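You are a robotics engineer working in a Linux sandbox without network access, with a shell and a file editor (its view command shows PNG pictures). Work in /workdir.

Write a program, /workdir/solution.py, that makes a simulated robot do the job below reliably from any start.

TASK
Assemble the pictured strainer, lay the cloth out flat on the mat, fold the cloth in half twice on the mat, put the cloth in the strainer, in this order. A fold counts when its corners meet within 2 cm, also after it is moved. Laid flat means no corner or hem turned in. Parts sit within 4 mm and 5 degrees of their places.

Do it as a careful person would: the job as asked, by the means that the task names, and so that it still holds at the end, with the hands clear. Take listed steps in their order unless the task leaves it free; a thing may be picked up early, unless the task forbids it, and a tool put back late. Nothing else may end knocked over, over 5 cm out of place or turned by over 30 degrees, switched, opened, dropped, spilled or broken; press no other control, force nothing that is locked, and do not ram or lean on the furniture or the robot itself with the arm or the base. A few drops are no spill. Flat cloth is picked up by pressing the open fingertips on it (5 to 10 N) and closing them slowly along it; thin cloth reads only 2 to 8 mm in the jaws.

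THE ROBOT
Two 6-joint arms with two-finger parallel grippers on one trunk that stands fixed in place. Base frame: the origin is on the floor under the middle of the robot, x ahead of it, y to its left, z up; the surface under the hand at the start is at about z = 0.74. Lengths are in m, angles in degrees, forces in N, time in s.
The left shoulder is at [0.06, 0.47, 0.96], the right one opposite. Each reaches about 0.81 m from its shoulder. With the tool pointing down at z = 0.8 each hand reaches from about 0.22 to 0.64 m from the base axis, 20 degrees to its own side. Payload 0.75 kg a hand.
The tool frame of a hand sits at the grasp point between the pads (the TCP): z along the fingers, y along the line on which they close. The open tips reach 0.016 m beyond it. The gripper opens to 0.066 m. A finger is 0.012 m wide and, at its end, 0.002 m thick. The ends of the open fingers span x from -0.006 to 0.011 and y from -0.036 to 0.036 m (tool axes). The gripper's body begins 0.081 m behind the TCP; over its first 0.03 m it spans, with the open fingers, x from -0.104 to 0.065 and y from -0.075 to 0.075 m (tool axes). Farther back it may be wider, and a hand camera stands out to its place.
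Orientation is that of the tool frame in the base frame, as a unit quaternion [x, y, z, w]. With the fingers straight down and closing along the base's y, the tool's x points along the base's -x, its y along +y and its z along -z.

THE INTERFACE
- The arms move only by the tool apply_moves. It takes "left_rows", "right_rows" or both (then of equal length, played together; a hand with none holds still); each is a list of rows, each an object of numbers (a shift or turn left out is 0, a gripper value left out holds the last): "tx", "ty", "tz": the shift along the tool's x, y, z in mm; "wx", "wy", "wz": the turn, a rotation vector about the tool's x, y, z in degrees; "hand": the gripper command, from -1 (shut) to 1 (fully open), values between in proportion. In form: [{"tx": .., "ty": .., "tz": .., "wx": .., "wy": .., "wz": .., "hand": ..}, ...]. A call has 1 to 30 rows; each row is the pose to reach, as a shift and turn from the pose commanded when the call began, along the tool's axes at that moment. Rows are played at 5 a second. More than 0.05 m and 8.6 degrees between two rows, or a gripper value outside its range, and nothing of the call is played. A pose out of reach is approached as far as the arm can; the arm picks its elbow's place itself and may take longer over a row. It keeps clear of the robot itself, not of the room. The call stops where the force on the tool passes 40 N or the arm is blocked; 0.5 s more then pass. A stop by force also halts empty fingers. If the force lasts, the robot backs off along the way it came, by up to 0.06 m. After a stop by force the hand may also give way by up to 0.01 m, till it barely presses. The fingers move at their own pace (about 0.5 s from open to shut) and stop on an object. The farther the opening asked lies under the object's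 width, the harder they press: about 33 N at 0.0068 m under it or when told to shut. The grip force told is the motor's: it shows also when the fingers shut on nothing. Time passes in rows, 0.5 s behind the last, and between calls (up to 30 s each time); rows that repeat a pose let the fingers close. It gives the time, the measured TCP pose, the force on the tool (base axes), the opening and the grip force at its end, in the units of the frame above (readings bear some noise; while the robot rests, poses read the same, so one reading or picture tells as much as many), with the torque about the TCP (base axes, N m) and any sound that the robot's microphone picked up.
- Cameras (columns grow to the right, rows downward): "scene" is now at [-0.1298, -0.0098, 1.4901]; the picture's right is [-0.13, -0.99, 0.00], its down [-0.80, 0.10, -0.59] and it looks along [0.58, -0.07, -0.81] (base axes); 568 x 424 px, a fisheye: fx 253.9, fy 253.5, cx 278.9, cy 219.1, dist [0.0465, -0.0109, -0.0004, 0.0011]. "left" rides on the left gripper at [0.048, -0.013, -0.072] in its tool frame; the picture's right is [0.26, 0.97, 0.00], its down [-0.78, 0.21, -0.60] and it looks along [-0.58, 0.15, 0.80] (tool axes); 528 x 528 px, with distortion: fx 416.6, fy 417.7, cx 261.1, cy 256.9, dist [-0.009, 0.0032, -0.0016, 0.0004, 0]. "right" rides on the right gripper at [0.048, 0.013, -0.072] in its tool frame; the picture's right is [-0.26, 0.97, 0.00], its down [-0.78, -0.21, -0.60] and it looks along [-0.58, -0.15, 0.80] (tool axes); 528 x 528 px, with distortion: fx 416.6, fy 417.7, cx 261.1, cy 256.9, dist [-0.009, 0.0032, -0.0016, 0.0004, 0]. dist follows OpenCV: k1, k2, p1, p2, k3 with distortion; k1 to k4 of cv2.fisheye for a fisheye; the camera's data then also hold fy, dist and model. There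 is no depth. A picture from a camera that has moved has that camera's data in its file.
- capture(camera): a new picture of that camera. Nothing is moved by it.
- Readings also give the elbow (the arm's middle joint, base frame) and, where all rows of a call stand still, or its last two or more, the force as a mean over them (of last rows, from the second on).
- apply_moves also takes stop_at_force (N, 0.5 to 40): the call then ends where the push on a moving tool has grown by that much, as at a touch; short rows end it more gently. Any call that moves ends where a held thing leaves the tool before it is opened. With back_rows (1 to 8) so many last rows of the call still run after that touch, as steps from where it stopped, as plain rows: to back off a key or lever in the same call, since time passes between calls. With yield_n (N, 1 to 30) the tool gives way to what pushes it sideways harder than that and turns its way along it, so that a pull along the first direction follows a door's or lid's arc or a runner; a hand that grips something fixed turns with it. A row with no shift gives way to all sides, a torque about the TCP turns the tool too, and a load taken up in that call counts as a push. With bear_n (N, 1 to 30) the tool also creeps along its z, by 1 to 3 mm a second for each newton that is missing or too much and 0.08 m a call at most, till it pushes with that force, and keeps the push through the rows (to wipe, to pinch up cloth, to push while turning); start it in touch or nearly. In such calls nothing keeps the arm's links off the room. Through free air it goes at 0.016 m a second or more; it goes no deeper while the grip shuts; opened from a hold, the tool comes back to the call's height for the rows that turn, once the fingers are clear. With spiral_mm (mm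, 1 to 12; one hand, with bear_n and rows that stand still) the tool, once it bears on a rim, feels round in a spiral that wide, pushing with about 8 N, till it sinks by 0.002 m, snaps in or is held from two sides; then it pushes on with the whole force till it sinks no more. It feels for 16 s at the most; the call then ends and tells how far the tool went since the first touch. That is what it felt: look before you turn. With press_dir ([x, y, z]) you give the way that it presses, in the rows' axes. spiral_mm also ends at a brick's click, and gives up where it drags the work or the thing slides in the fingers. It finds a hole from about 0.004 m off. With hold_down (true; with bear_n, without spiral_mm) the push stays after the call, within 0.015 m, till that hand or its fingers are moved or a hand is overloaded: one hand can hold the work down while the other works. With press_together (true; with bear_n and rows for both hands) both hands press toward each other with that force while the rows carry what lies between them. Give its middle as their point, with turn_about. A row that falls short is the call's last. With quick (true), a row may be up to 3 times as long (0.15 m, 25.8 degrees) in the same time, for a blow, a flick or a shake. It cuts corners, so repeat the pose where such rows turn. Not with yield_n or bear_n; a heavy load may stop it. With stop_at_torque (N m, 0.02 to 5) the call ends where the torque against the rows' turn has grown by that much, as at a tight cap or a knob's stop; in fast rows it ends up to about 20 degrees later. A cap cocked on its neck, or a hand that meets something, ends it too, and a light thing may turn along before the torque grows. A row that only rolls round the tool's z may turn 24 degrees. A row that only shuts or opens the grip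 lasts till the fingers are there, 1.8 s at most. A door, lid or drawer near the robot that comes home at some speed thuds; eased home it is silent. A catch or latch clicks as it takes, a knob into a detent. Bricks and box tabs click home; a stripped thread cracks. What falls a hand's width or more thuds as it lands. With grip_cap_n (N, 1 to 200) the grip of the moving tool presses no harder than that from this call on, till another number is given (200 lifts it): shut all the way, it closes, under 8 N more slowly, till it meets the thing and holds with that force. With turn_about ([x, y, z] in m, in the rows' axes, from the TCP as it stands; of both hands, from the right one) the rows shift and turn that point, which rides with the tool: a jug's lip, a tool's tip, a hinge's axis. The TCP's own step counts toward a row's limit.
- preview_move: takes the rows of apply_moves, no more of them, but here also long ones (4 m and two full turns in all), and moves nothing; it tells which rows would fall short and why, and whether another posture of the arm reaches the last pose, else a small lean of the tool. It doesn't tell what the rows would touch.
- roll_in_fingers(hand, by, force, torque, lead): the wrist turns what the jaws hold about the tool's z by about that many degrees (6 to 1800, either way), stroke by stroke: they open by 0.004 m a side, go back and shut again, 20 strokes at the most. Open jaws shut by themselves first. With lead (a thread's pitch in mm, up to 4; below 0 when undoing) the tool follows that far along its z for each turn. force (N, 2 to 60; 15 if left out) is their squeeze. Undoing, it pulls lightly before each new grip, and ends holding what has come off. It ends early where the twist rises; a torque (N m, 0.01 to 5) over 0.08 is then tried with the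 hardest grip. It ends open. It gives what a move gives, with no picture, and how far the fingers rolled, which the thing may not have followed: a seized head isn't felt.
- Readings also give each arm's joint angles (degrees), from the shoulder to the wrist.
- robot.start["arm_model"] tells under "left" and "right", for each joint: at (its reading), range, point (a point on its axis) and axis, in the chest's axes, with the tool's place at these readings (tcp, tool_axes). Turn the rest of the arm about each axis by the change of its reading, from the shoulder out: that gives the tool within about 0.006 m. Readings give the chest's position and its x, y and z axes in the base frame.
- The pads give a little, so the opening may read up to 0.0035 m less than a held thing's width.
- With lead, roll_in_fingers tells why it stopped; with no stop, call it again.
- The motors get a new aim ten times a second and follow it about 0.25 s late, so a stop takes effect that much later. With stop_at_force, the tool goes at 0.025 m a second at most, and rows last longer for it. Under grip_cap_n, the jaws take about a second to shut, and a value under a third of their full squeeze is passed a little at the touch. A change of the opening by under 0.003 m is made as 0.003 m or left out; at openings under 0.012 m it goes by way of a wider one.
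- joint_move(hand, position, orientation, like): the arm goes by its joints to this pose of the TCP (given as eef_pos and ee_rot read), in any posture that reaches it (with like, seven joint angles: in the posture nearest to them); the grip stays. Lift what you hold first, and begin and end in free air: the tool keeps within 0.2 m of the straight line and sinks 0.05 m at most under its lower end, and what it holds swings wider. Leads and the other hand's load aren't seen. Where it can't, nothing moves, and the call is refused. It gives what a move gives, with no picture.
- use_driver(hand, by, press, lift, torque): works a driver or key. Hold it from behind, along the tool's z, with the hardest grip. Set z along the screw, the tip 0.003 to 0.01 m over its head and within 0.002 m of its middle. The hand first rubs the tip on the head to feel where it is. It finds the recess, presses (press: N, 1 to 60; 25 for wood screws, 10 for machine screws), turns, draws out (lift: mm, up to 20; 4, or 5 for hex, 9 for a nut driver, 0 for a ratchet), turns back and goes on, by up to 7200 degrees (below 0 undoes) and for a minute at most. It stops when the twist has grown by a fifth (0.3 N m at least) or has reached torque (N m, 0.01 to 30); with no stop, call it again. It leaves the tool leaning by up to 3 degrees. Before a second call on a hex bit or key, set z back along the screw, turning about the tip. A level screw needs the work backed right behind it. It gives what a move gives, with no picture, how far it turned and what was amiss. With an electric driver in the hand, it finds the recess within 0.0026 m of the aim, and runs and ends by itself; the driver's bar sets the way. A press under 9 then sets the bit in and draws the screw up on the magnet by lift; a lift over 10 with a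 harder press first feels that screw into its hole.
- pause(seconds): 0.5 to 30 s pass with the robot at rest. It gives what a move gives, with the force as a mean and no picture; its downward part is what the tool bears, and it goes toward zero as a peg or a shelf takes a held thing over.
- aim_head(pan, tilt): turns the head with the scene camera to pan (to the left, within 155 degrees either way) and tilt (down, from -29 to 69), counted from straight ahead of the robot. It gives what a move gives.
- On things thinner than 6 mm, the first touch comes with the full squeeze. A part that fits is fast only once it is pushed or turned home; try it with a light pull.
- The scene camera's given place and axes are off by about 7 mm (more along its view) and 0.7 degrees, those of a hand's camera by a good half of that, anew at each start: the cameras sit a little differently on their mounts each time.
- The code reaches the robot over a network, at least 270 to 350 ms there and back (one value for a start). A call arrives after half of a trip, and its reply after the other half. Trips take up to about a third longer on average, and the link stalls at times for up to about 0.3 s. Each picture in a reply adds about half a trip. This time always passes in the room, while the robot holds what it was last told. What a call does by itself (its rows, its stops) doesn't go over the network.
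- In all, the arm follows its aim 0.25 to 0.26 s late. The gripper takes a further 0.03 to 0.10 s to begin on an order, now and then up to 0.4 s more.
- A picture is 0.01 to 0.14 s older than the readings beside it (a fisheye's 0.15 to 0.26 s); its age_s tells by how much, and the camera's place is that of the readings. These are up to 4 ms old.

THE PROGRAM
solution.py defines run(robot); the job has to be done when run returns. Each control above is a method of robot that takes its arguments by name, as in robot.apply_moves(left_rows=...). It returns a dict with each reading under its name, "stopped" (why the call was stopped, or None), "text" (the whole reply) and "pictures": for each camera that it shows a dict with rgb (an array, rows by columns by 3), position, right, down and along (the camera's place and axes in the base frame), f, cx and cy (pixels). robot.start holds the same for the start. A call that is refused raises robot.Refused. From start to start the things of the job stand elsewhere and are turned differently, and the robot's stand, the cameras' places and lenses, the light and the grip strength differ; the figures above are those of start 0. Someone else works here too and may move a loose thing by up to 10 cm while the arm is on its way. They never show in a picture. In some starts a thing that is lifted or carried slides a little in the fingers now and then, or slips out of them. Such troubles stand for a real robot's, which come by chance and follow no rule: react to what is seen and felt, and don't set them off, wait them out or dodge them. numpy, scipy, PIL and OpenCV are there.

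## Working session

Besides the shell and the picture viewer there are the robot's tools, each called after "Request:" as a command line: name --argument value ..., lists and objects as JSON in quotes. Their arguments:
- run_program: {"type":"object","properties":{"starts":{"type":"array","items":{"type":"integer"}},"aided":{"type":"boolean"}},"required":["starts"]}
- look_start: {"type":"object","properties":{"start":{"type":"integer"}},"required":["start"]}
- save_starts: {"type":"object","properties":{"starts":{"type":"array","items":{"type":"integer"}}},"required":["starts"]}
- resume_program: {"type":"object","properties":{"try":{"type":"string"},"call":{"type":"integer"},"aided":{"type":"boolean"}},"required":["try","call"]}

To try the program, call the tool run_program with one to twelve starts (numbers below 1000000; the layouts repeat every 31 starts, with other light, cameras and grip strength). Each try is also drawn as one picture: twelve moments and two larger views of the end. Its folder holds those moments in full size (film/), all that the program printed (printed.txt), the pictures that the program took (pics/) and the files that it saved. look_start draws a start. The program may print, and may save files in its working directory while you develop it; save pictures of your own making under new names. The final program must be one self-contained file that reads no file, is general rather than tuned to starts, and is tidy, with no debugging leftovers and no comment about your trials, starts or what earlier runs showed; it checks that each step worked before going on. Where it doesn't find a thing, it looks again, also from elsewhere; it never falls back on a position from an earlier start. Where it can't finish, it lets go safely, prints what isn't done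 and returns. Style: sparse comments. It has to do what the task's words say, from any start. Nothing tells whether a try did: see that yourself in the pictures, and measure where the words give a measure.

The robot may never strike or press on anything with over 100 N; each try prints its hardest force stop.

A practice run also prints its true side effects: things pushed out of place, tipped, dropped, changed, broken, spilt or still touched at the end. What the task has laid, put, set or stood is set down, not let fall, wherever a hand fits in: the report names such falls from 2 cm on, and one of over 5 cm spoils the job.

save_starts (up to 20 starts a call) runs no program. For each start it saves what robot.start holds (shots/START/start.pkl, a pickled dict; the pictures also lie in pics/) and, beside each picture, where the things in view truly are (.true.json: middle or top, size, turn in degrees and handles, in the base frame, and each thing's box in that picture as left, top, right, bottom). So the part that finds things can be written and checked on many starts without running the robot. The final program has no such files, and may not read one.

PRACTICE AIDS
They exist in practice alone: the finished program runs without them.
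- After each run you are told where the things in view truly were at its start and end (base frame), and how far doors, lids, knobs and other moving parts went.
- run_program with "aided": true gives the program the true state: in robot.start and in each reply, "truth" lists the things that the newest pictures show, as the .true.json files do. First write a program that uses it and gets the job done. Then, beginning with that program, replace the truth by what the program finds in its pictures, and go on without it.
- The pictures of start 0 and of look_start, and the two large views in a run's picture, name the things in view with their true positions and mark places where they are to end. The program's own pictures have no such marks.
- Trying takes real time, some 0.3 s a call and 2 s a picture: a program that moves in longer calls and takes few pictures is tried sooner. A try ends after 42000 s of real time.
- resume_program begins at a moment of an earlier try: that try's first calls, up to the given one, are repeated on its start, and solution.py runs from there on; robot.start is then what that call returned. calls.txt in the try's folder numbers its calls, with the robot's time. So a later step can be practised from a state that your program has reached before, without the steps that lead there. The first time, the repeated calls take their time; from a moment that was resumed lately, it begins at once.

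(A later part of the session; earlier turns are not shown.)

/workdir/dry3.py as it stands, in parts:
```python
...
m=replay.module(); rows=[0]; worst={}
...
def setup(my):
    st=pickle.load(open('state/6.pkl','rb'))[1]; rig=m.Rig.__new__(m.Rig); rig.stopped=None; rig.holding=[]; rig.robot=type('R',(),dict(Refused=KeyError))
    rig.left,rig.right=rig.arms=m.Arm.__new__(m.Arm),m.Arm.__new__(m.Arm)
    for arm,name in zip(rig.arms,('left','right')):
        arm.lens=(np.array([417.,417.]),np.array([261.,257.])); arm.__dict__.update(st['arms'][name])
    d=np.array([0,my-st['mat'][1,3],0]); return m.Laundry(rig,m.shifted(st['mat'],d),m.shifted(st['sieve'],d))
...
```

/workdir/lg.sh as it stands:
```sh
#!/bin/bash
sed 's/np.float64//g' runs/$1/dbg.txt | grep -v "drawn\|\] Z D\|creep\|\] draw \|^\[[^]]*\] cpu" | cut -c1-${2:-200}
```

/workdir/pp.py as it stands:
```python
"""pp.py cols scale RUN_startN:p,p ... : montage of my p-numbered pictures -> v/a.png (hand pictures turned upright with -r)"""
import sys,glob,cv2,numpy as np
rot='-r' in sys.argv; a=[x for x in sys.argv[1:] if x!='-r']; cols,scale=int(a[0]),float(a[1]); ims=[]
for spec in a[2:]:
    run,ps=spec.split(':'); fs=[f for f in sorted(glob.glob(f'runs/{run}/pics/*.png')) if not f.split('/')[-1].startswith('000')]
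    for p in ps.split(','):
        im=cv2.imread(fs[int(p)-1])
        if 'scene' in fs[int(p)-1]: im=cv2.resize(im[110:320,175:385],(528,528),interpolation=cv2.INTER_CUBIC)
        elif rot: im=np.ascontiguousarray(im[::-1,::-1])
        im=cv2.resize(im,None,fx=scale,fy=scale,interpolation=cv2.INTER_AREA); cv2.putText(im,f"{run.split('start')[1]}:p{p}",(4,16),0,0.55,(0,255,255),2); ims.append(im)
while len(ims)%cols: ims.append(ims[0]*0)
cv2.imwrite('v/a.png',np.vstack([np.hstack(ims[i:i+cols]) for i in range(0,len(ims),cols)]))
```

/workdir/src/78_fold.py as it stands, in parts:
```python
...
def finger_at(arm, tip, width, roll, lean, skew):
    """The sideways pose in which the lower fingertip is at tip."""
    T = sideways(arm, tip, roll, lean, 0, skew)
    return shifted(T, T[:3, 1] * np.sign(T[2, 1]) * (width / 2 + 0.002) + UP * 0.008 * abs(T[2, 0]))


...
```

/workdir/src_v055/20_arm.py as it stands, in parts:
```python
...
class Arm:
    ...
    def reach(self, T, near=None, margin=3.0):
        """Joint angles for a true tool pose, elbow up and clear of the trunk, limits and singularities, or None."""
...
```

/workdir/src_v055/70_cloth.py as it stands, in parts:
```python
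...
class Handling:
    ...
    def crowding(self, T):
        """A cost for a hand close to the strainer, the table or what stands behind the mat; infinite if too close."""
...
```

```bash
cd /workdir && ./lg.sh 056_start35 200 | sed -n '/STEP fold_again/,/STEP pat/p' | grep -v pressed | cut -c1-170; ./lg.sh 056_start31 200 | sed -n '/^\[496/,/STEP pat/p' | grep -v pressed | cut -c1-170; cat pq.py
```

```text
[354 672s p67] STEP fold_again
[354 672s p67] clamp right 55 15 [0.3545 0.0225 0.7576] [60, 54, 50, 50, 46, 45]
[354 672s p67] tent 24 [-0.1  0.9 -0.4] [(0.018322806350468186), (0.012470919731000918), (0.006912432362048476)]
[362 690s p67] pinched [('left', 0.0029, array([ 0.5, -1.2,  2.9]))] [44]
[362 690s p67] Z pinched held [0, 0, 2] free [-22, 2, 15] h-f [-233, -29, -7] h [63, -42] z [6, 21, 8, 6] most 245 [2.9, 65.9]
[364 695s p67] Z lifted held [0, 1, 2] free [-23, 3, 15] h-f [-209, -28, -7] h [75, -43] z [6, 21, 8, 6] most 221 [2.9, 65.9]
[368 702s p67] Z entered held [0, 0, 2] free [-23, 3, 15] h-f [-206, -29, -7] h [77, -44] z [6, 21, 8, 6] most 218 [2.9, 65.9]
[374 709s p68] Z traced held [-1, 2, 3] free [-21, 2, 15] h-f [-224, -17, -4] h [59, -33] z [6, 21, 11, 8] most 235 [2.9, 65.9]
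[377 714s p68] pinched [('left', 0.0431, array([ 3. , -1.1,  3.1]))] [0]
[377 714s p68] Z spread held [-4, 2, 4] free [-21, 1, 14] h-f [-260, -29, 0] h [49, -36] z [6, 20, 15, 11] most 273 [43.1, 65.9]
[380 717s p68] Z under held [-2, 2, 5] free [-21, 1, 14] h-f [-261, -28, 1] h [48, -35] z [6, 20, 17, 12] most 273 [43.3, 65.9]
[382 720s p69] Z clamped held [0, 0, 5] free [-21, 1, 14] h-f [-250, -30, 13] h [59, -37] z [6, 20, 28, 23] most 262 [43.5, 2.7]
[382 720s p69] bite right [[22, 3, -15], [22, -1, -12]]
[384 724s p69] Z handed held [0, 0, 5] free [-22, 1, 14] h-f [-251, -31, 11] h [58, -38] z [6, 20, 27, 22] most 264 [44.1, 2.7]
[387 728s p70] pulled [[281.1, 89.6], [290.8, -46.5], [567.2, -31.0], [557.9, 101.7]]
[387 728s p70] pulled open 0.5 top 0.769 [[567, -29, 6], [546, -23, 20], [293, -42, 24], [293, -43, 19]] sides [ 26 254   5 275]
[387 728s p70] turnover left 180 -90 50 [0.529  0.1301 0.76  ]
[387 728s p70] turnover right 180 73 55 [0.536  0.0307 0.76  ]
[393 739s p70] pinched [('left', 0.0068, array([0.9, 0.3, 0.1]))] [34]
[393 739s p70] Z both held [0, 1, 5] free [-20, 5, 14] h-f [-263, -16, 9] h [14, -43] z [6, 20, 25, 20] most 274 [6.8, 2.7]
[399 752s p71] Z laid held [-7, -1, -1] free [-21, 8, 11] h-f [-1, -4, 17] h [277, -29] z [3, 14, 25, 26] most 26 [1.3, 2.7]
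[401 754s p72] Z opened held [-13, -2, -1] free [-23, 6, 8] h-f [0, -5, 15] h [277, -30] z [3, 11, 22, 23] most 26 [15.8, 16.3]
[402 756s p72] Z left held [-6, -1, -2] free [-17, -4, 5] h-f [1, -3, 5] h [280, -37] z [4, 9, 10, 12] most 18 [15.8, 16.3]
[403 759s p72] Z released held [-6, -1, -2] free [-17, -4, 5] h-f [1, -3, 5] h [280, -37] z [4, 9, 10, 12] most 18 [15.8, 16.3]
[403 759s p72] DONE run True [15.8, 16.3]
[407 766s p74] Z seen held [-6, -1, -2] free [-17, -4, 5] h-f [1, -3, 5] h [280, -37] z [4, 9, 10, 12] most 18 [65.9, 16.3]
[407 766s p74] folded? 1 0.2687 [146. 133. 142. 138.] 0.0035
[407 766s p74] STEP pat
[496 935s p83] Z seen held [9, 2, 5] free [-5, -3, 2] h-f [-252, -4, 2] h [55, -16] z [3, 5, 8, 3] most 259 [65.5, 65.8]
[496 935s p83] folded? 1 0.5154 [137. 263. 137. 281.] 0.0093
[496 935s p83] strip errors [ 2.2 -1.   0. ] 2.9979
[496 935s p83] STEP fold_again
[496 935s p83] clamp right 55 10 [ 0.3603 -0.0399  0.7576] [62, 56, 52, 51, 49, 48]
[496 935s p83] tent 24 [-0.   0.9 -0.4] [(0.018277182702180247), (0.012436416780291887), (0.00696273473035095)]
[503 966s p83] pinched [('left', 0.0036, array([-2.5,  0.7,  3.5]))] [50]
[503 966s p83] Z pinched held [5, 4, 2] free [-2, -2, 2] h-f [-198, -10, 1] h [90, -29] z [3, 5, 6, 4] most 202 [3.6, 65.8]
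[505 971s p83] Z lifted held [3, 5, 6] free [-2, -3, 1] h-f [-170, -19, 3] h [106, -41] z [3, 4, 10, 4] most 174 [3.6, 65.8]
[510 978s p83] Z entered held [2, 5, 7] free [-2, -3, 1] h-f [-167, -20, 4] h [108, -42] z [3, 4, 11, 4] most 170 [3.6, 65.8]
[516 985s p84] Z traced held [7, 5, 6] free [-2, -2, 2] h-f [-186, -1, 20] h [87, -24] z [3, 5, 27, 21] most 191 [3.6, 65.8]
[521 992s p84] pinched [('left', 0.0496, array([6.6, 3.3, 4.1]))] [0]
[521 992s p84] Z spread held [5, 3, 2] free [-2, -2, 2] h-f [-225, -4, 14] h [75, -22] z [3, 5, 19, 17] most 229 [49.6, 65.8]
[524 996s p84] Z under held [8, 1, 1] free [-2, -2, 2] h-f [-232, 1, 18] h [68, -17] z [3, 5, 23, 22] most 237 [49.6, 65.8]
[526 998s p85] Z clamped held [10, 7, -4] free [-2, -2, 2] h-f [-217, 8, 29] h [83, -10] z [3, 5, 31, 35] most 225 [49.6, 2.8]
[526 998s p85] bite right [[2, 1, -30], [-9, 1, -23]]
[528 1002s p85] Z handed held [10, 7, -3] free [-2, -2, 2] h-f [-216, 8, 28] h [83, -10] z [3, 5, 31, 34] most 224 [49.8, 2.8]
[531 1006s p86] pulled [[292.2, 111.0], [303.4, -20.3], [576.4, -17.0], [574.6, 125.2]]
[531 1006s p86] pulled open 0.49 top 0.777 [[319, -16, 33], [328, -8, 29], [573, -13, 5], [574, -11, 3]] sides [ 13 246   3 257]
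[531 1006s p86] turnover left 180 -85 50 [0.5451 0.0388 0.76  ]
[531 1006s p86] turnover right 180 80 50 [ 0.5462 -0.0476  0.76  ]
[538 1018s p86] pinched [('left', 0.0073, array([1.3, 1.5, 1.1]))] [34]
[538 1018s p86] Z both held [10, 8, -3] free [-2, -2, 2] h-f [-248, 1, 28] h [38, -12] z [3, 5, 30, 33] most 255 [7.3, 2.8]
[543 1031s p87] Z laid held [-16, 8, -2] free [-2, -2, 1] h-f [-29, -10, 29] h [257, -20] z [3, 4, 32, 34] most 48 [1.7, 2.5]
[545 1033s p88] Z opened held [-19, 6, 1] free [-2, -2, 1] h-f [-27, -15, 27] h [259, -25] z [3, 4, 31, 30] most 48 [15.7, 15.7]
[546 1035s p88] Z left held [-16, 1, 1] free [-1, -2, 2] h-f [-21, -23, 15] h [265, -32] z [2, 4, 18, 17] most 41 [15.7, 15.7]
[547 1038s p88] Z released held [-12, -1, 5] free [-1, -2, 2] h-f [-21, -24, 2] h [265, -33] z [1, 3, 6, 1] most 37 [15.7, 15.7]
[547 1038s p88] DONE run True [15.7, 15.7]
[550 1044s p90] Z seen held [-12, -1, 5] free [-1, -2, 2] h-f [-21, -24, 2] h [265, -33] z [1, 3, 6, 1] most 37 [65.8, 65.8]
[550 1044s p90] folded? 1 0.2812 [136. 133. 166. 144.] 0.0165
[550 1044s p90] STEP pat
"""pq.py cols scale RUN_startN:p,p ... : like pp.py, for resumed runs (counts from the end using the log)"""
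import sys,glob,cv2,re,numpy as np
rot='-r' in sys.argv; a=[x for x in sys.argv[1:] if x!='-r']; cols,scale=int(a[0]),float(a[1]); ims=[]
for spec in a[2:]:
    run,ps=spec.split(':'); fs=sorted(glob.glob(f'runs/{run}/pics/*.png'),key=lambda f:int(f.split('/')[-1].split('_')[0]))
    total=int(re.findall(r' p(\d+)\]',open(f'runs/{run}/dbg.txt').read())[-1]); fs=fs[-total:]
    for p in ps.split(','):
        im=cv2.imread(fs[int(p)-1])
        if 'scene' in fs[int(p)-1]: im=cv2.resize(im[110:320,175:385],(528,528),interpolation=cv2.INTER_CUBIC)
        elif rot: im=np.ascontiguousarray(im[::-1,::-1])
        im=cv2.resize(im,None,fx=scale,fy=scale,interpolation=cv2.INTER_AREA); cv2.putText(im,f"{run.split('start')[1]}:p{p}",(4,16),0,0.55,(0,255,255),2); ims.append(im)
while len(ims)%cols: ims.append(ims[0]*0)
cv2.imwrite('v/a.png',np.vstack([np.hstack(ims[i:i+cols]) for i in range(0,len(ims),cols)]))
```

```bash
cd /workdir && ls -ltr exp | awk '{printf "%s %s %s | ", $7,$8,$9}'; echo; cat exp/arch.py | head -90; echo ------; cat exp/a1.py | head -70; grep -l "arch" runs/*/dbg.txt
```

```text
   | 1 13:48 e1.py | 1 14:55 e2.py | 1 17:22 r1.py | 1 17:55 r2.py | 1 17:57 common.py | 1 18:22 r3.py | 1 19:45 e4.py | 1 21:16 e5.py | 1 22:58 e6.py | 2 02:58 r4.py | 2 03:52 e7.py | 2 04:33 e8.py | 2 05:14 two.py | 2 05:14 e9.py | 2 06:08 zed.py | 2 06:08 e10.py | 2 07:05 p1.py | 2 07:10 e11.py | 2 13:05 edge.py | 2 21:22 e12.py | 2 21:53 mat_032.py | 2 21:53 mat.py | 2 21:54 e13.py | 2 22:56 mat_033.py | 3 05:36 e3.py | 3 06:01 a1.py | 3 06:02 arch.py | 3 06:41 a2.py | 3 09:49 b1.py | 3 10:06 b2.py | 3 10:20 b3.py | 


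def rel(tag, work, origin, out):
    c = true_corners(work.mat) - at(origin, MAT_TOP)
    c = c @ np.c_[out, np.cross(UP, out), UP]
    order = DBG.setdefault('order', np.argsort(c[:, 2]))
    dbg('R', tag, np.round(c[order] * 1000).astype(int).tolist(), 'most', int(1000 * norm(c[:, None] - c[None]).max()), dbg_widths(work))


def beak(work, arm, corner, way, lean, marks):
    across = np.cos(np.radians(lean)) * way + np.sin(np.radians(lean)) * UP
    skew = -arm.side * wrap(heading(way) + 90 * arm.side)
    return [sideways(arm, at(corner, MAT_TOP + z) + way * inward + across * (width / 2 + 0.002), 0, lean, 0, skew) for inward, z, width in marks]


def try_arch(work, corner, out, inset, opening, gap, press, reach_in=0.006, wide=0.045, lean=55, take=True):
    rig = work.rig
    left, right = rig.arms
    marks = [(-0.09, 0.125, wide), (-0.028, 0.006, wide), (-0.015, 0.004, wide), (reach_in, 0.004, wide)]
    shut = [(reach_in + 0.02 * s, 0.004 + 0.016 * s, wide * (1 - s)) for s in (0.25, 0.5, 0.7, 0.85, 1)]
    route = beak(work, right, corner, -out, lean, marks + shut)
    dbg('beak', [right.reach(T, margin=2) is not None for T in route], [round(work.crowding(T), 2) for T in route])
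    pinch = Pinch(corner - out * inset, heading(out) + 90, opening, press=press, gap=gap)
    options = [o for flip in (90, -90) for o in work.grips(left, pinch, flip) if all(hand_gap(o[1], T) > 0.002 for T in route[1:])]
    dbg('options', [(round(o[0], 1), int(norm(upright(o[1])[0])), round(min(hand_gap(o[1], T) for T in route[1:]), 3)) for o in options])
    T = min(options, key=lambda o: o[0] - 100 * min(0.01, min(hand_gap(o[1], T) for T in route[1:])))[1]
    rel('before', work, corner, out)
    work.come_down({left: T}, {left: backed(T, 0.016)}, {left: opening})
    rig.holding = [left]
    rig.go({right: route[0]}, wide)
    rig.follow({right: route[1:2]}, 0.02)
    rig.settle([right], 0.0015, 0.7, 2)
    rig.look(right)
    work.gather({left: pinch}, {left: T})
    rel('arched', work, corner, out)
    rig.look(right); rig.look(left)
    if not take:
        return T, route
    work.creep({right: route[2:4]})
    rel('under', work, corner, out)
    rig.look(right)
    paths = rig.lines({right: route[4:]}, 0.05)
    rig.play(paths, {right: np.interp(np.linspace(0, 4, len(paths[right])), range(5), [m[2] for m in shut])})
    rel('clamped', work, corner, out)
    dbg('tips', mm((tips(right.tool()) - at(corner, MAT_TOP)) @ np.c_[out, np.cross(UP, out), UP]))
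    rig.look(right); rig.look(left)
    rig.holding = [right]
    rig.follow({left: [shifted(T, UP * 0.002)]}, widths={left: gap + 0.008})
    rig.follow({left: [backed(T, 0.05), shifted(backed(T, 0.06), UP * 0.08)]}, 0.018)
    rel('handed', work, corner, out)
    rig.look(right)
    return T, route
------


def run(robot):
    rig, mat, sieve = restore(robot)
    work = Laundry(rig, mat, sieve)
    sight = work.see(work.middle + [0, 0.03, 0], 0.12)
    quad = sight.quad()
    middle = quad.mean(0)
    loose = min(quad, key=lambda p: norm(p - true_corners(mat).mean(0)))
    swing = wrap(-92 - heading(loose - middle))
    if abs(swing) > 20:
        place = at([0.39, work.middle[1] + 0.08], MAT_TOP)
        work.slide(middle, place, swing)
        sight = work.see(place, 0.12)
        quad = sight.quad()
        middle = quad.mean(0)
        loose = min(quad, key=lambda p: norm(p - true_corners(mat).mean(0)))
    dbg('READY', loose, heading(loose - middle))
    out = unit(loose - middle)
    T, route = try_arch(work, loose, out, *VARIANT)
    rig.park(rig.left)
    first = tips(route[-1])
    work.carry({rig.right: [first + UP * 0.05 - out * 0.01, first + UP * 0.2 - out * 0.06]}, lean=np.cross(-out, UP) * 45, step=0.018)
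    rig.rest(0.8)
    rel('lifted', work, tips(rig.right.tool()), out)
    rig.look(rig.right); rig.look()


VARIANT = 0.045, 0.056, 0.026, 6
runs/040_start4/dbg.txt
runs/041_start15/dbg.txt
runs/043_start15/dbg.txt
runs/044_start15/dbg.txt
runs/045_start13/dbg.txt
runs/046_start7/dbg.txt
```

```bash
cd /workdir && ls runs | sed 's/_start/ /' | awk '{a[$1]=a[$1]" "$2} END{for(k in a) print k":"a[k]}' | sort | tail -32 | tr '\n' ';'; echo; for r in 034 036 037 038 039; do python3 sumr.py $r 2>/dev/null | grep "==\|fold_again\|lift_into\|pat " | cut -c1-200; done | head -90
```

```text
025: 0 1 10 11 2 3 4 5 6 7;026: 0 10 11 2 3 4 6 7 8 9;027: 0 1 10 11 3 4 5 7 8 9;028: 0;029: 0;030: 0 1 2 3 4 5 6 7 8 9;031: 1 10 11 3 4 5 6 7 8 9;032: 10 11 2 3 4 5 6 7 8 9;033: 0 10 2 3 4 5 6 7 8 9;034: 0 1 12 13 15 2 3 4 5 9;035: 0 12 13 14 15 3 5 9;036: 1 11 14 2 3 5 6 9;037: 0 10 12 13 15 4 7 8;038: 1 10 12 3 5 8;039: 1 12 3;040: 4;041: 15;042: 15;043: 15;044: 15;045: 13;046: 7;047: 7;048: 7;049: 15;050: 13;051: 13;052: 7;053: 7;054: 7;055: 15;056: 31 32 33 34 35 36 37 39 40 42;
== runs/034_start0
== runs/034_start1
== runs/034_start2
451/980s/p78 fold_again STOP:stopped in row 1 (left hand): th STOP:stopped in row 1 (left hand): th clamp[3.2,2.5] => p83 held[11,16,-18] free[-1,-1,2] z[1,3,5,23] most 27 F1[140 137 151 139]12
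504/1055s/p83 pat P0.0 => p85 held[10,4,-18] free[-2,-1,2] z[1,3,4,22] most 25 F2[140 140 154 138]13 AGAIN => p85 0.28 a0.28
== runs/034_start3
== runs/034_start4
== runs/034_start5
== runs/034_start9
== runs/034_start12
== runs/034_start13
== runs/034_start15
335/667s/p66 fold_again STOP:stopped in row 1 (right hand): t clamp[2.7,2.7] => p71 held[-7,3,3] free[9,-1,6] z[1,7,10,7] most 19 F1[138 141 138 141]6
378/735s/p71 pat P0.0 => p73 held[-7,3,2] free[8,-1,4] z[1,5,7,5] most 19 F2[138 141 138 140]8 F2[138 141 138 140]8
411/800s/p76 lift_into_sieve STOP:stopped in row 1 (right hand): t clamp[65.7,4.2] => p84 held[6,-7,0] free[-7,2,5] z[59,64,65,65] most 18 F2[198 144 200 190]36 in sieve 0.1007 False
== runs/036_start1
465/854s/p80 fold_again STOP:stopped in row 1 (left hand): th clamp[3.0,7.8] => p85 held[5,8,-11] free[5,0,3] z[3,6,15,26] most 25 F1[139 145 147 139]20
508/922s/p85 pat P0.0 => p87 held[4,-8,-11] free[4,0,1] z[2,3,8,19] most 19 F2[140 146 148 138]20 AGAIN => p87 0.27 a0.28
== runs/036_start2
392/740s/p68 fold_again STOP:stopped in row 1 (left hand): th clamp[2.9,2.5] => p73 held[-1,22,-13] free[6,-1,8] z[1,9,11,24] most 32 F1[140 144 142 137]11
436/805s/p73 pat P0.0 => p75 held[-3,6,-12] free[4,-1,3] z[1,4,6,18] most 20 F2[141 142 141 137]6 F2[141 142 141 137]6
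470/867s/p78 lift_into_sieve clamp[65.5,4.0] => p86 held[3,-10,-12] free[-21,12,-1] z[67,66,67,79] most 35 F2[129 126 144 144]5 in sieve 0.0971 0.2547 False
== runs/036_start3
477/978s/p79 fold_again STOP:stopped in row 1 (right hand): t clamp[3.0,2.9] => p84 held[6,18,-11] free[-12,2,0] z[3,3,19,30] most 30 F1[139 137 143 134]11
521/1045s/p84 pat P0.0 => p86 held[3,6,-11] free[-8,4,0] z[1,1,9,20] most 20 F2[138 137 142 139]12 F2[138 137 142 139]12
557/1112s/p89 lift_into_sieve STOP:stopped in row 1 (right hand): t clamp[65.7,3.3] => p95 held[-4,-2,-13] free[8,-71,-3] z[62,59,59,72] most 72 F2[232 86 139 263]116 in sieve 0.1199 0.2904 False AGAI
== runs/036_start5
401/843s/p69 fold_again STOP:stopped in row 1 (right hand): t STOP:stopped in row 1 (right hand): t clamp[2.9,2.9] => p74 held[4,10,-17] free[-4,2,2] z[1,3,10,27] most 31 F1[137 145 138 136]8
452/922s/p74 pat P0.0 => p76 held[6,-8,-9] free[-4,2,3] z[1,4,8,17] most 18 F2[138 149 139 138]6 F2[138 149 139 138]6
490/997s/p81 lift_into_sieve STOP:stopped in row 1 (right hand): t clamp[65.6,3.8] => p87 held[-3,14,-4] free[-52,-27,0] z[59,59,62,66] most 62 F2[168 98 151 137]15 in sieve 0.1067 0.2557 False
== runs/036_start6
599/1107s/p94 fold_again STOP:stopped in row 1 (left hand): th STOP:stopped in row 1 (left hand): th clamp[4.0,2.5] => p99 held[3,12,-3] free[-1,4,3] z[1,4,19,22] most 21 F1[139 146 141 137]17
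650/1184s/p99 pat P0.0 => p101 held[3,7,-3] free[-2,4,1] z[1,2,18,21] most 20 F2[140 144 144 136]16 AGAIN => p101 0.27 a0.27
== runs/036_start9
712/1398s/p96 fold_again STOP:stopped in row 1 (left hand): th STOP:stopped in row 1 (left hand): th STOP:stopped in row 1 (left hand): th FALSE => p98 held[3,2,2] free[-1,0,8] z[2,10,2,0] most 276 F1
760/1471s/p100 fold_again STOP:stopped in row 1 (left hand): th STOP:stopped in row 1 (left hand): th STOP:stopped in row 1 (left hand): th FALSE => p102 held[2,1,1] free[-1,0,9] z[1,10,2,1] most 274 
== runs/036_start11
456/895s/p79 fold_again STOP:stopped in row 1 (left hand): th clamp[3.0,3.0] => p86 held[6,24,-12] free[1,0,3] z[6,9,9,21] most 32 F1[139 144 138 136]8
504/970s/p86 pat P0.0 => p90 held[3,7,-16] free[1,0,3] z[3,6,6,22] most 23 F2[139 143 138 134]7 F2[139 143 138 134]7
545/1044s/p95 lift_into_sieve clamp[65.9,0.0] FALSE => p101 held[-4,-3,-18] free[-2,2,3] z[-2,1,0,18] most 23 F2[138 140 138 142]7
591/1121s/p105 lift_into_sieve clamp[65.9,2.5] FALSE => p111 held[-5,-3,-16] free[-2,2,3] z[-3,0,1,17] most 21 F2[139 140 138 144]8
636/1195s/p115 lift_into_sieve clamp[65.9,3.4] => p121 held[-1,-2,-9] free[-4,-4,1] z[59,60,60,69] most 14 F2[135 117 142 135]5 in sieve 0.0878 0.2431 False
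== runs/036_start14
== runs/037_start0
423/826s/p76 fold_again clamp[2.1,3.4] => p81 held[7,-25,-18] free[-2,-1,7] z[3,10,8,26] most 31 F1[137 134 145 142]10
453/876s/p81 pat P0.0 => p83 held[4,-18,-21] free[-1,-1,4] z[2,6,5,26] most 27 F2[136 134 146 141]14 AGAIN => p83 0.27 a0.26 OVERTIME
== runs/037_start4
384/723s/p68 fold_again clamp[2.2,2.7] => p75 held[-3,-5,-6] free[-2,0,7] z[5,12,17,23] most 20 F1[139 144 135 138]4
420/785s/p75 pat P0.0 => p77 held[1,-2,-2] free[-2,-1,5] z[4,9,8,10] most 9 F2[141 142 141 138]3 F2[141 142 141 138]3
457/847s/p82 lift_into_sieve clamp[65.7,3.6] => p88 held[-1,-6,-1] free[-3,2,3] z[59,62,65,66] most 9 F2[132 112 134 143]10 in sieve 0.0898 0.2362 False
== runs/037_start7
393/718s/p73 fold_again clamp[2.2,1.7] FALSE => p77 held[2,0,4] free[-13,15,20] z[1,21,1,-3] most 276 F1[135 279 137 280]3
434/786s/p79 fold_again clamp[0.0,2.6] FALSE => p83 held[0,0,6] free[-11,16,20] z[1,21,3,-3] most 272 F1[133 277 140 277]6
459/824s/p83 fold_again clamp[0.0,2.8] FALSE => p87 held[0,0,6] free[-12,16,20] z[1,21,3,-3] most 273 F1[136 279 139 280]4
484/864s/p87 fold_again clamp[2.1,2.7] => p92 held[1,-9,-2] free[-8,8,15] z[1,16,22,24] most 28 F1[137 136 141 145]5
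516/916s/p92 pat P0.0 => p94 held[3,-7,-5] free[-5,3,10] z[1,11,14,19] most 21 F2[137 134 143 145]4 F2[137 134 143 145]4
551/982s/p97 lift_into_sieve clamp[65.9,1.8] FALSE => p101 held[-5,-4,-6] free[3,4,11] z[-3,8,10,16] most 24 F2[141 143 141 139]8
576/1020s/p101 lift_into_sieve clamp[65.9,3.2] => p107 held[-2,-2,-7] free[-18,20,7] z[59,66,63,70] most 36 F2[134 103 147 139]14 in sieve 0.0929 0.2294 False
== runs/037_start8
== runs/037_start10
== runs/037_start12
== runs/037_start13
530/974s/p98 fold_again clamp[2.5,2.8] => p103 held[2,-16,-8] free[3,-3,6] z[1,7,13,21] most 24 F1[140 139 143 139]4
562/1028s/p103 pat P0.0 => p105 held[1,-10,-7] free[3,-3,5] z[1,6,11,18] most 18 F2[140 139 143 139]4 F2[140 139 143 139]4
597/1092s/p110 lift_into_sieve clamp[66.1,3.9] => p118 held[-1,-3,-6] free[0,-7,1] z[59,60,62,68] most 15 F2[119 108 141 136]14 in sieve 0.0915 0.2124 False
== runs/037_start15
341/657s/p66 fold_again clamp[2.3,0.0] FALSE => p70 held[-1,14,25] free[-7,1,14] z[1,15,22,-3] most 275 F1[134 281 135 276]5
381/726s/p72 fold_again clamp[2.3,0.0] FALSE => p76 held[-1,12,23] free[-7,1,13] z[2,15,20,-3] most 275 F1[136 280 135 280]6
406/766s/p76 fold_again clamp[2.7,0.0] FALSE => p80 held[0,13,23] free[-7,1,13] z[2,15,20,-3] most 275 F1[136 280 134 281]6
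431/807s/p80 fold_again clamp[2.7,0.0] FALSE => p84 held[-2,12,23] free[-7,1,13] z[2,15,20,-3] most 276 F1[132 281 133 278]10
456/848s/p84 fold_again clamp[2.3,2.3] => p89 held[-75,69,-14] free[-6,0,14] z[1,15,5,19] most 124
487/901s/p89 pat P0.0 => p91 held[-79,69,-14] free[-6,1,14] z[1,15,5,19] most 124 F2[139 137 131 142]5 F2[139 137 131 142]5
518/961s/p94 lift_into_sieve clamp[65.7,3.4] => p102 held[101,30,-2] free[0,6,14] z[59,73,74,76] most 137 F2[155 133 137 147]8 in sieve 0.0996 0.2809 False
== runs/038_start1
== runs/038_start3
== runs/038_start5
== runs/038_start8
== runs/038_start10
== runs/038_start12
== runs/039_start1
== runs/039_start3
== runs/039_start12
```

```bash
cd /workdir && grep -h '"""' exp/e7.py exp/e8.py exp/two.py exp/zed.py exp/p1.py exp/edge.py exp/mat.py | cut -c1-220; for r in 028_start0 029_start0; do echo == $r; ./lg.sh $r 190 | grep -v pressed | tail -32; done
```

```text
    """Held pair, free pair (top minus bottom), held minus free, and the corner hand from both."""
    """Held pair, free pair (top minus bottom), held minus free, and the corner hand from both."""
    """The pose of a hand that reaches in from its side, with the fingers above each other, rolled over away from the robot."""
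    """Poses and openings that bring the lower finger down beside the table, under the cloth's rim (a y) and up to the other finger."""
    """Held pair, free pair (top minus bottom), held minus free, and the corner hand from both."""
    """The pose of a hand that reaches in from its side, with the fingers above each other, rolled over away from the robot."""
    """Follow the routes in short moves, taking out after each what the joints have lagged."""
    """Poses and openings that slide the lower finger along the mat's edge under the cloth's rim, and bring the other down on it."""
    """Press the stack of corners down."""
    """Press the open fingertips on the folded cloth, and draw it to the place, turning it by swing."""
== 028_start0
[1 1s p0] restored 0
[8 10s p2] left 0.045 0.22 45 10 [ 56.  36. 123. 115.  33. -63.] left hand would fall short: row 4 (row 4: the arm would meet the robot's body; short by 0.038 m and 4.0 degrees; no clear pos
[9 10s p2] left 0.045 0.22 45 0 [ 60.  35. 127. 135.  31. -71.] left hand would fall short: row 4 (row 4: the arm would meet the robot's body; short by 0.045 m and 7.0 degrees; no clear post
[10 10s p2] left 0.045 0.2 45 10 [ 59.  36. 126. 121.  33. -66.] left hand would fall short: row 4 (row 4: the arm would meet the robot's body; short by 0.043 m and 5.0 degrees; no clear pos
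[11 10s p2] left 0.045 0.2 45 0 [ 63.  35. 129. 141.  31. -75.] left hand would fall short: row 4 (row 4: the arm would meet the robot's body; short by 0.045 m and 7.0 degrees; no clear post
[12 10s p2] left 0.045 0.18 45 10 [ 63.  35. 128. 127.  33. -69.] left hand would fall short: row 3, 4 (row 3: the arm would meet the robot's body; short by 0.029 m and 3.0 degrees; no clear
[13 10s p2] left 0.045 0.18 45 0 [ 67.  34. 131. 147.  32. -77.] left hand would fall short: row 3, 4 (row 3: the arm would meet the robot's body; short by 0.045 m and 7.0 degrees; no clear 
[14 10s p2] left 0.14 0.22 45 10 [ 45.  32. 139. 116.  41. -78.] left hand would fall short: row 4 (row 4: the arm would meet the robot's body; short by 0.044 m and 5.0 degrees; no clear pos
[15 10s p2] left 0.14 0.22 45 0 [ 49.  32. 143. 134.  41. -84.] left hand would fall short: row 3, 4 (row 3: the arm would meet the robot's body; short by 0.004 m and 1.0 degrees; no clear p
[16 10s p2] left 0.14 0.2 45 10 [ 48.  32. 142. 122.  42. -81.] left hand would fall short: row 3, 4 (row 3: the arm would meet the robot's body; short by 0.008 m and 1.0 degrees; no clear p
[17 10s p2] left 0.14 0.2 45 0 [ 53.  31. 145. 140.  43. -86.] left hand would fall short: row 3, 4 (row 3: the arm would meet the robot's body; short by 0.004 m and 1.0 degrees; no clear po
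[18 10s p2] left 0.14 0.18 45 10 [ 52.  32. 144. 128.  43. -84.] left hand would fall short: row 3, 4 (row 3: the arm would meet the robot's body; short by 0.041 m and 4.0 degrees; no clear 
[19 10s p2] left 0.14 0.18 45 0 [ 57.  31. 148. 146.  44. -88.] left hand would fall short: row 2, 3, 4 (row 2: the arm would meet the robot's body; short by 0.013 m and 2.0 degrees; no clea
[24 23s p4] right -0.05 0.22 45 10 [ 55.  36. 124. 114.  33. -63.] right hand would fall short: row 4 (row 4: the arm would meet the robot's body; short by 0.031 m and 3.0 degrees; no clear 
[25 23s p4] right -0.05 0.22 45 0 [ 59.  35. 128. 134.  31. -72.] right hand would fall short: row 4 (row 4: the arm would meet the robot's body; short by 0.043 m and 7.0 degrees; no clear p
[26 23s p4] right -0.05 0.2 45 10 [ 58.  35. 126. 120.  33. -67.] right hand would fall short: row 4 (row 4: the arm would meet the robot's body; short by 0.041 m and 5.0 degrees; no clear p
[27 23s p4] right -0.05 0.2 45 0 [ 62.  34. 130. 140.  32. -75.] right hand would fall short: row 4 (row 4: the arm would meet the robot's body; short by 0.044 m and 7.0 degrees; no clear po
[28 23s p4] right -0.05 0.18 45 10 [ 61.  34. 129. 126.  33. -70.] right hand would fall short: row 3, 4 (row 3: the arm would meet the robot's body; short by 0.006 m and 1.0 degrees; no cle
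[29 23s p4] right -0.05 0.18 45 0 [ 66.  34. 132. 146.  32. -78.] right hand would fall short: row 3, 4 (row 3: the arm would meet the robot's body; short by 0.03 m and 4.0 degrees; no clear
[30 23s p4] right 0.0 0.22 45 10 [ 59.  39. 114. 110.  29. -53.] right hand would fall short: row 4 (row 4: the arm would meet the robot's body; short by 0.028 m and 3.0 degrees; no clear po
[31 23s p4] right 0.0 0.22 45 0 [ 63.  38. 118. 131.  26. -64.] right hand would fall short: row 4 (row 4: the arm would meet the robot's body; short by 0.04 m and 6.0 degrees; no clear post
[32 23s p4] right 0.0 0.2 45 10 [ 62.  38. 117. 115.  29. -57.] right hand would fall short: row 4 (row 4: the arm would meet the robot's body; short by 0.039 m and 4.0 degrees; no clear pos
[33 23s p4] right 0.0 0.2 45 0 [ 66.  37. 120. 137.  26. -68.] right hand would fall short: row 4 (row 4: the arm would meet the robot's body; short by 0.04 m and 6.0 degrees; no clear postu
[34 23s p4] right 0.0 0.18 45 10 [ 65.  38. 119. 121.  28. -61.] right hand would fall short: row 4 (row 4: the arm would meet the robot's body; short by 0.044 m and 5.0 degrees; no clear po
[35 23s p4] right 0.0 0.18 45 0 [ 69.  37. 121. 144.  26. -71.] right hand would fall short: row 3, 4 (row 3: the arm would meet the robot's body; short by 0.014 m and 2.0 degrees; no clear 
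== 029_start0
[14 10s p0] left 45 30 -10 0.735 first short 0.202 corner [0.1661 0.1352 0.8038] True
[15 10s p0] left 45 30 0 0.735 first short 0.199 corner [0.1622 0.1262 0.8121] True
[16 10s p0] left 45 30 15 0.735 first short 0.199 corner [0.1645 0.1118 0.8233] True
[17 10s p0] left 45 30 30 0.735 first short 0.196 corner [0.1613 0.1395 0.7994] True
[18 10s p0] left 35 15 0 0.735 first short 0.223 corner [0.1667 0.1009 0.8177] True
[19 10s p0] left 35 15 15 0.735 first short 0.223 corner [0.1697 0.1308 0.7969] True
[20 10s p0] left 50 15 0 0.735 first short 0.217 corner [0.166  0.1207 0.8084] True
[21 10s p0] left 50 15 15 0.735 first short 0.217 corner [0.1674 0.1445 0.7806] True
[22 10s p0] left 45 10 0 0.75 first short 0.226 corner [0.1687 0.1096 0.8271] True
[23 10s p0] left 45 10 0 0.765 first short 0.22 corner [0.1627 0.1096 0.8421] True
[24 10s p0] left 45 10 0 0.78 first short 0.19 corner [0.1327 0.1096 0.8571] True
[25 10s p0] left 45 10 0 0.8 first short 0.187 corner [0.1297 0.1096 0.8771] True
[28 25s p0] right 45 10 -10 0.735 first short 0.226 corner [ 0.1665 -0.1084  0.8038] True
[29 25s p0] right 45 10 0 0.735 first short 0.226 corner [ 0.1687 -0.0996  0.8121] True
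[30 25s p0] right 45 10 15 0.735 first short 0.223 corner [ 0.1655 -0.1257  0.7864] True
[31 25s p0] right 45 10 30 0.735 first short 0.217 corner [ 0.1572 -0.1129  0.7994] True
[32 25s p0] right 45 20 -10 0.735 first short 0.211 corner [ 0.1626 -0.1178  0.8038] True
[33 25s p0] right 45 20 0 0.735 first short 0.214 corner [ 0.1662 -0.1088  0.8121] True
[34 25s p0] right 45 20 15 0.735 first short 0.211 corner [ 0.1675 -0.1345  0.7864] True
[35 25s p0] right 45 20 30 0.735 first short 0.208 corner [ 0.16   -0.1223  0.7994] True
[36 25s p0] right 45 30 -10 0.735 first short 0.202 corner [ 0.1661 -0.1252  0.8038] True
[37 25s p0] right 45 30 0 0.735 first short 0.199 corner [ 0.1622 -0.1162  0.8121] True
[38 25s p0] right 45 30 15 0.735 first short 0.199 corner [ 0.1645 -0.1018  0.8233] True
[39 25s p0] right 45 30 30 0.735 first short 0.196 corner [ 0.1613 -0.1295  0.7994] True
[40 25s p0] right 35 15 0 0.735 first short 0.223 corner [ 0.1667 -0.0909  0.8177] True
[41 25s p0] right 35 15 15 0.735 first short 0.223 corner [ 0.1697 -0.1208  0.7969] True
[42 25s p0] right 50 15 0 0.735 first short 0.217 corner [ 0.166  -0.1107  0.8084] True
[43 25s p0] right 50 15 15 0.735 first short 0.217 corner [ 0.1674 -0.1345  0.7806] True
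[44 25s p0] right 45 10 0 0.75 first short 0.226 corner [ 0.1687 -0.0996  0.8271] True
[45 25s p0] right 45 10 0 0.765 first short 0.22 corner [ 0.1627 -0.0996  0.8421] True
[46 25s p0] right 45 10 0 0.78 first short 0.19 corner [ 0.1327 -0.0996  0.8571] True
[47 25s p0] right 45 10 0 0.8 first short 0.187 corner [ 0.1297 -0.0996  0.8771] True
```

```bash
cd /workdir && sed -n 1,58p src/20_arm.py; sed -n 96,148p src/20_arm.py
```

```text
# ---------------------------------------------------------------- arms

JOINTS = [0, 1, 3, 4, 5, 6]
FULL_OPEN = 0.066
TIP = 0.016
# The soft joints: spring rates, sag per N m of gravity torque and half the friction band.
STIFFNESS = np.array([43.0, 265.0, 227.0, 10.4, 37.0, 10.4])
SAG = np.radians([0.0, 0.19, 0.22, 1.6, 0.6, 0.0])
BAND = np.radians([0.22, 0.58, 0.35, 0.08, 0.05, 0.2])
# Spread of the unknown errors: the arm's base pose, the joints' zeros and the camera's mount.
ERROR_SPREAD = np.r_[[0.005] * 3, [0.01] * 3, [0.015] * 3, [0.05] * 3, [0.003] * 3, [0.005] * 3]
SAFE_HEIGHT = 0.87
TRUNK = [(0.171, 0.6, 0.85), (0.15, 0.19, 0.97)]
FOREARM_RADIUS = 0.03
HAND = Shape([[(-8, -22, -30), (8, 22, 0)], [(-18, -46, -81), (18, 46, -30)], [(-35, -76, -102), (35, 76, -76)],
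              [(-122, -25, -150), (0, 25, -100)], [(30, -27, -100), (65, 27, -66)], [(-35, -35, -230), (35, 35, -100)]],
             None, spacing=15)
HAND_CORNERS = np.array([corner for box in HAND.boxes for corner in itertools.product(*box.T)])


def tips(T):
    return apply(T, [0, 0, TIP])


def hand_gap(A, B):
    return min(HAND.distance(A, apply(B, HAND.points)), HAND.distance(B, apply(A, HAND.points)))


def arm_gap(joints):
    """The least distance between the two arms' hands and forearms at these joint angles."""
    hands = [arm.tool(q) for arm, q in joints.items()]
    forearms = [np.linspace(*arm.chain(q)[1][[2, 4]], 20) for arm, q in joints.items()]
    return min(hand_gap(*hands), *(HAND.distance(T, line) - FOREARM_RADIUS for T, line in zip(hands, forearms[::-1])))


class Arm:
    """Kinematics, calibration and command state of one arm. Joint angles are as the motors read them."""

    def __init__(self, name, start):
        model = start['arm_model'][name]
        chest = np.array(start['chest position'])
        self.name = name
        self.side = 1 if name == 'left' else -1
        self.home = np.radians(model['at'])[JOINTS]
        self.limits = np.radians(model['range'])[JOINTS]
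        self.points = np.array(model['point'])[JOINTS] + chest
        self.axes = unit(np.array(model['axis'])[JOINTS])
        self.tcp = pose(np.array(model['tcp']) + chest, orthonormal(np.array(model['tool_axes']).T))
        self.shoulder = self.points[1]
        camera = View(start['pictures'][name], 1)
        self.given_mount, self.lens = inverse(self.tcp) @ camera.given, (camera.f, camera.c)
        self.set_errors(np.zeros(18))
        self.q = self.goal = self.aim = self.home.copy()
        self.lost = True
        self.way = np.zeros(6)
        self.bias = np.zeros(6)
        self.width = start[name + '_width']
        """Joint angles for a true tool pose, elbow up and clear of the trunk, limits and singularities, or None."""
        target = inverse(self.base) @ T
        wrist = apply(target, [0, 0, -norm(self.points[4] - self.tcp[:3, 3])])
        if (np.abs(wrist) < [0.18, 0.25, 1.09]).all():
            return None
        wrist = wrist - self.shoulder
        if norm(wrist) > norm(self.points[2] - self.shoulder) + norm(self.points[4] - self.points[2]):
            return None
        if near is None:
            q = np.radians([heading(wrist) * self.axes[0, 2], 20, 95, 0, 50, 0])
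            seed, _, axes = self.chain(q)
            q[5] = difference(target, seed)[3:] @ axes[5]
        else:
            q = near + self.zeros
        q = self.solve(target, q)
        if q is None:
            return None
        q = wrap(q, 2 * np.pi) - self.zeros
        low = np.maximum(self.limits[:, 0], np.radians([-180, -180, 22, -130, 8, -180]))
        high = np.minimum(self.limits[:, 1], np.radians([180, 180, 165, 130, 180, 180]))
        if not np.all((q > low + np.radians(margin)) & (q < high - np.radians(margin))):
            return None
        hand = np.abs(apply(self.chain(q)[0], HAND_CORNERS))
        return None if any((hand < np.add(box, 0.001 * margin)).all(1).any() for box in TRUNK) else q

    def command(self, q, force):
        """The joint command that brings the arm to q against gravity and friction, and pushes with force."""
        T, points, axes = self.chain(q)
        masses = [((points[1] + points[2]) / 2, 0.8, 1), ((points[2] + points[4]) / 2, 0.7, 2),
                  (points[4] + 0.09 * T[:3, 2], 0.6, 5)]
        gravity = sum((np.cross(p - points, -9.8 * m * UP) * axes).sum(1) * (np.arange(6) <= last)
                      for p, m, last in masses)
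        torque = np.cross(axes, T[:3, 3] - points) @ force
        return q - SAG * gravity + BAND * self.way + self.bias + torque / STIFFNESS

    def read(self, reply):
        q = np.radians(reply[self.name + '_joint angles'])[JOINTS]
        T, J = self.jacobian(q)
        error = np.array(reply[self.name + '_eef_pos']) - T[:3, 3]
        self.q = q + J[:3].T @ np.linalg.solve(J[:3] @ J[:3].T + 0.01 * np.eye(3), error)
        self.width = reply[self.name + '_width']

    def bearing(self, p):
        return heading(np.asarray(p)[:2] - self.shoulder[:2])

    def drawn_in(self, T, distance):
        return shifted(T, -toward(self.bearing(T[:3, 3])) * distance)

    def leaned_out(self, R, p, degrees):
        return turn(np.cross(toward(self.bearing(p)), UP) * np.radians(degrees)) @ R

    def viewpoint(self, target, R, distance, pixel_row=-0.2):
        """The tool pose from which the hand camera sees the target, a little off the fingers' side of the picture."""
```

```bash
cd /workdir && cat > dry9.py <<'E'
from dry3 import *
for my in (-0.05,0.05):
  w=setup(my); arm=w.rig.right; print('my',my,np.degrees(arm.limits).round().tolist())
  for dy in (-0.1,-0.05,0,0.05):
    for lean in (30,40,50):
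        out=[]
        for h in (20,30,40,50,60,70,80):
            r=''
            for roll in (0,180):
                T=m.finger_at(arm,np.array([0.274,my+dy,m.TABLE]),0.04,roll,lean,h-90)
                q=arm.reach(T,margin=2)
                r+='-' if q is None else ('c' if w.crowding(T)>0.9 else 'Y')
                if q is not None and roll==0: r+='%d,%d'%tuple(np.degrees(q[3:5]))
            out.append(f'{h}:{r}')
        print(dy,lean,' '.join(out))
E
python3 dry9.py
```

```text
my -0.05 [[-175.0, 175.0], [-104.0, 70.0], [2.0, 178.0], [-175.0, 175.0], [-105.0, 126.0], [-175.0, 175.0]]
-0.1 30 20:-- 30:-- 40:Y-111,13- 50:-- 60:-- 70:-- 80:Y94,17-
-0.1 40 20:-- 30:-- 40:-- 50:-- 60:-- 70:-- 80:c126,29-
-0.1 50 20:-- 30:-- 40:-- 50:-- 60:-- 70:-- 80:--
-0.05 30 20:-- 30:-- 40:-- 50:-- 60:-- 70:-- 80:Y77,15-
-0.05 40 20:-- 30:-- 40:-- 50:-- 60:-- 70:-- 80:Y125,24-
-0.05 50 20:-- 30:-- 40:-- 50:-- 60:-- 70:-- 80:--
0 30 20:-- 30:-- 40:-- 50:Y-52,12- 60:-- 70:-- 80:Y53,15-
0 40 20:-- 30:-- 40:-- 50:-- 60:-- 70:-- 80:Y120,19-
0 50 20:-- 30:-- 40:-- 50:-- 60:-- 70:-- 80:--
0.05 30 20:-- 30:-- 40:-- 50:Y-36,18- 60:Y-17,14- 70:Y12,14- 80:Y33,18-
0.05 40 20:-- 30:-- 40:-- 50:-- 60:-- 70:-- 80:Y105,15-
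0.05 50 20:-- 30:-- 40:-- 50:-- 60:-- 70:-- 80:--
my 0.05 [[-175.0, 175.0], [-104.0, 70.0], [2.0, 178.0], [-175.0, 175.0], [-105.0, 126.0], [-175.0, 175.0]]
-0.1 30 20:-- 30:-- 40:-- 50:Y-52,12- 60:-- 70:-- 80:Y53,15-
-0.1 40 20:-- 30:-- 40:-- 50:-- 60:-- 70:-- 80:c120,19-
-0.1 50 20:-- 30:-- 40:-- 50:-- 60:-- 70:-- 80:--
-0.05 30 20:-- 30:-- 40:-- 50:Y-36,18- 60:Y-17,14- 70:Y12,14- 80:Y33,18-
-0.05 40 20:-- 30:-- 40:-- 50:-- 60:-- 70:-- 80:Y105,15-
-0.05 50 20:-- 30:-- 40:-- 50:-- 60:-- 70:-- 80:--
0 30 20:-- 30:-- 40:-- 50:Y-28,25- 60:Y-14,21- 70:Y3,20- 80:Y19,23-
0 40 20:-- 30:-- 40:-- 50:-- 60:-- 70:-- 80:Y74,12-
0 50 20:-- 30:-- 40:-- 50:-- 60:-- 70:-- 80:--
0.05 30 20:-- 30:-- 40:-- 50:Y-22,33- 60:Y-12,30- 70:Y0,28- 80:Y12,30-
0.05 40 20:-- 30:-- 40:-- 50:-- 60:Y-39,14- 70:Y1,11- 80:Y40,15-
0.05 50 20:-- 30:-- 40:-- 50:-- 60:-- 70:-- 80:--
```

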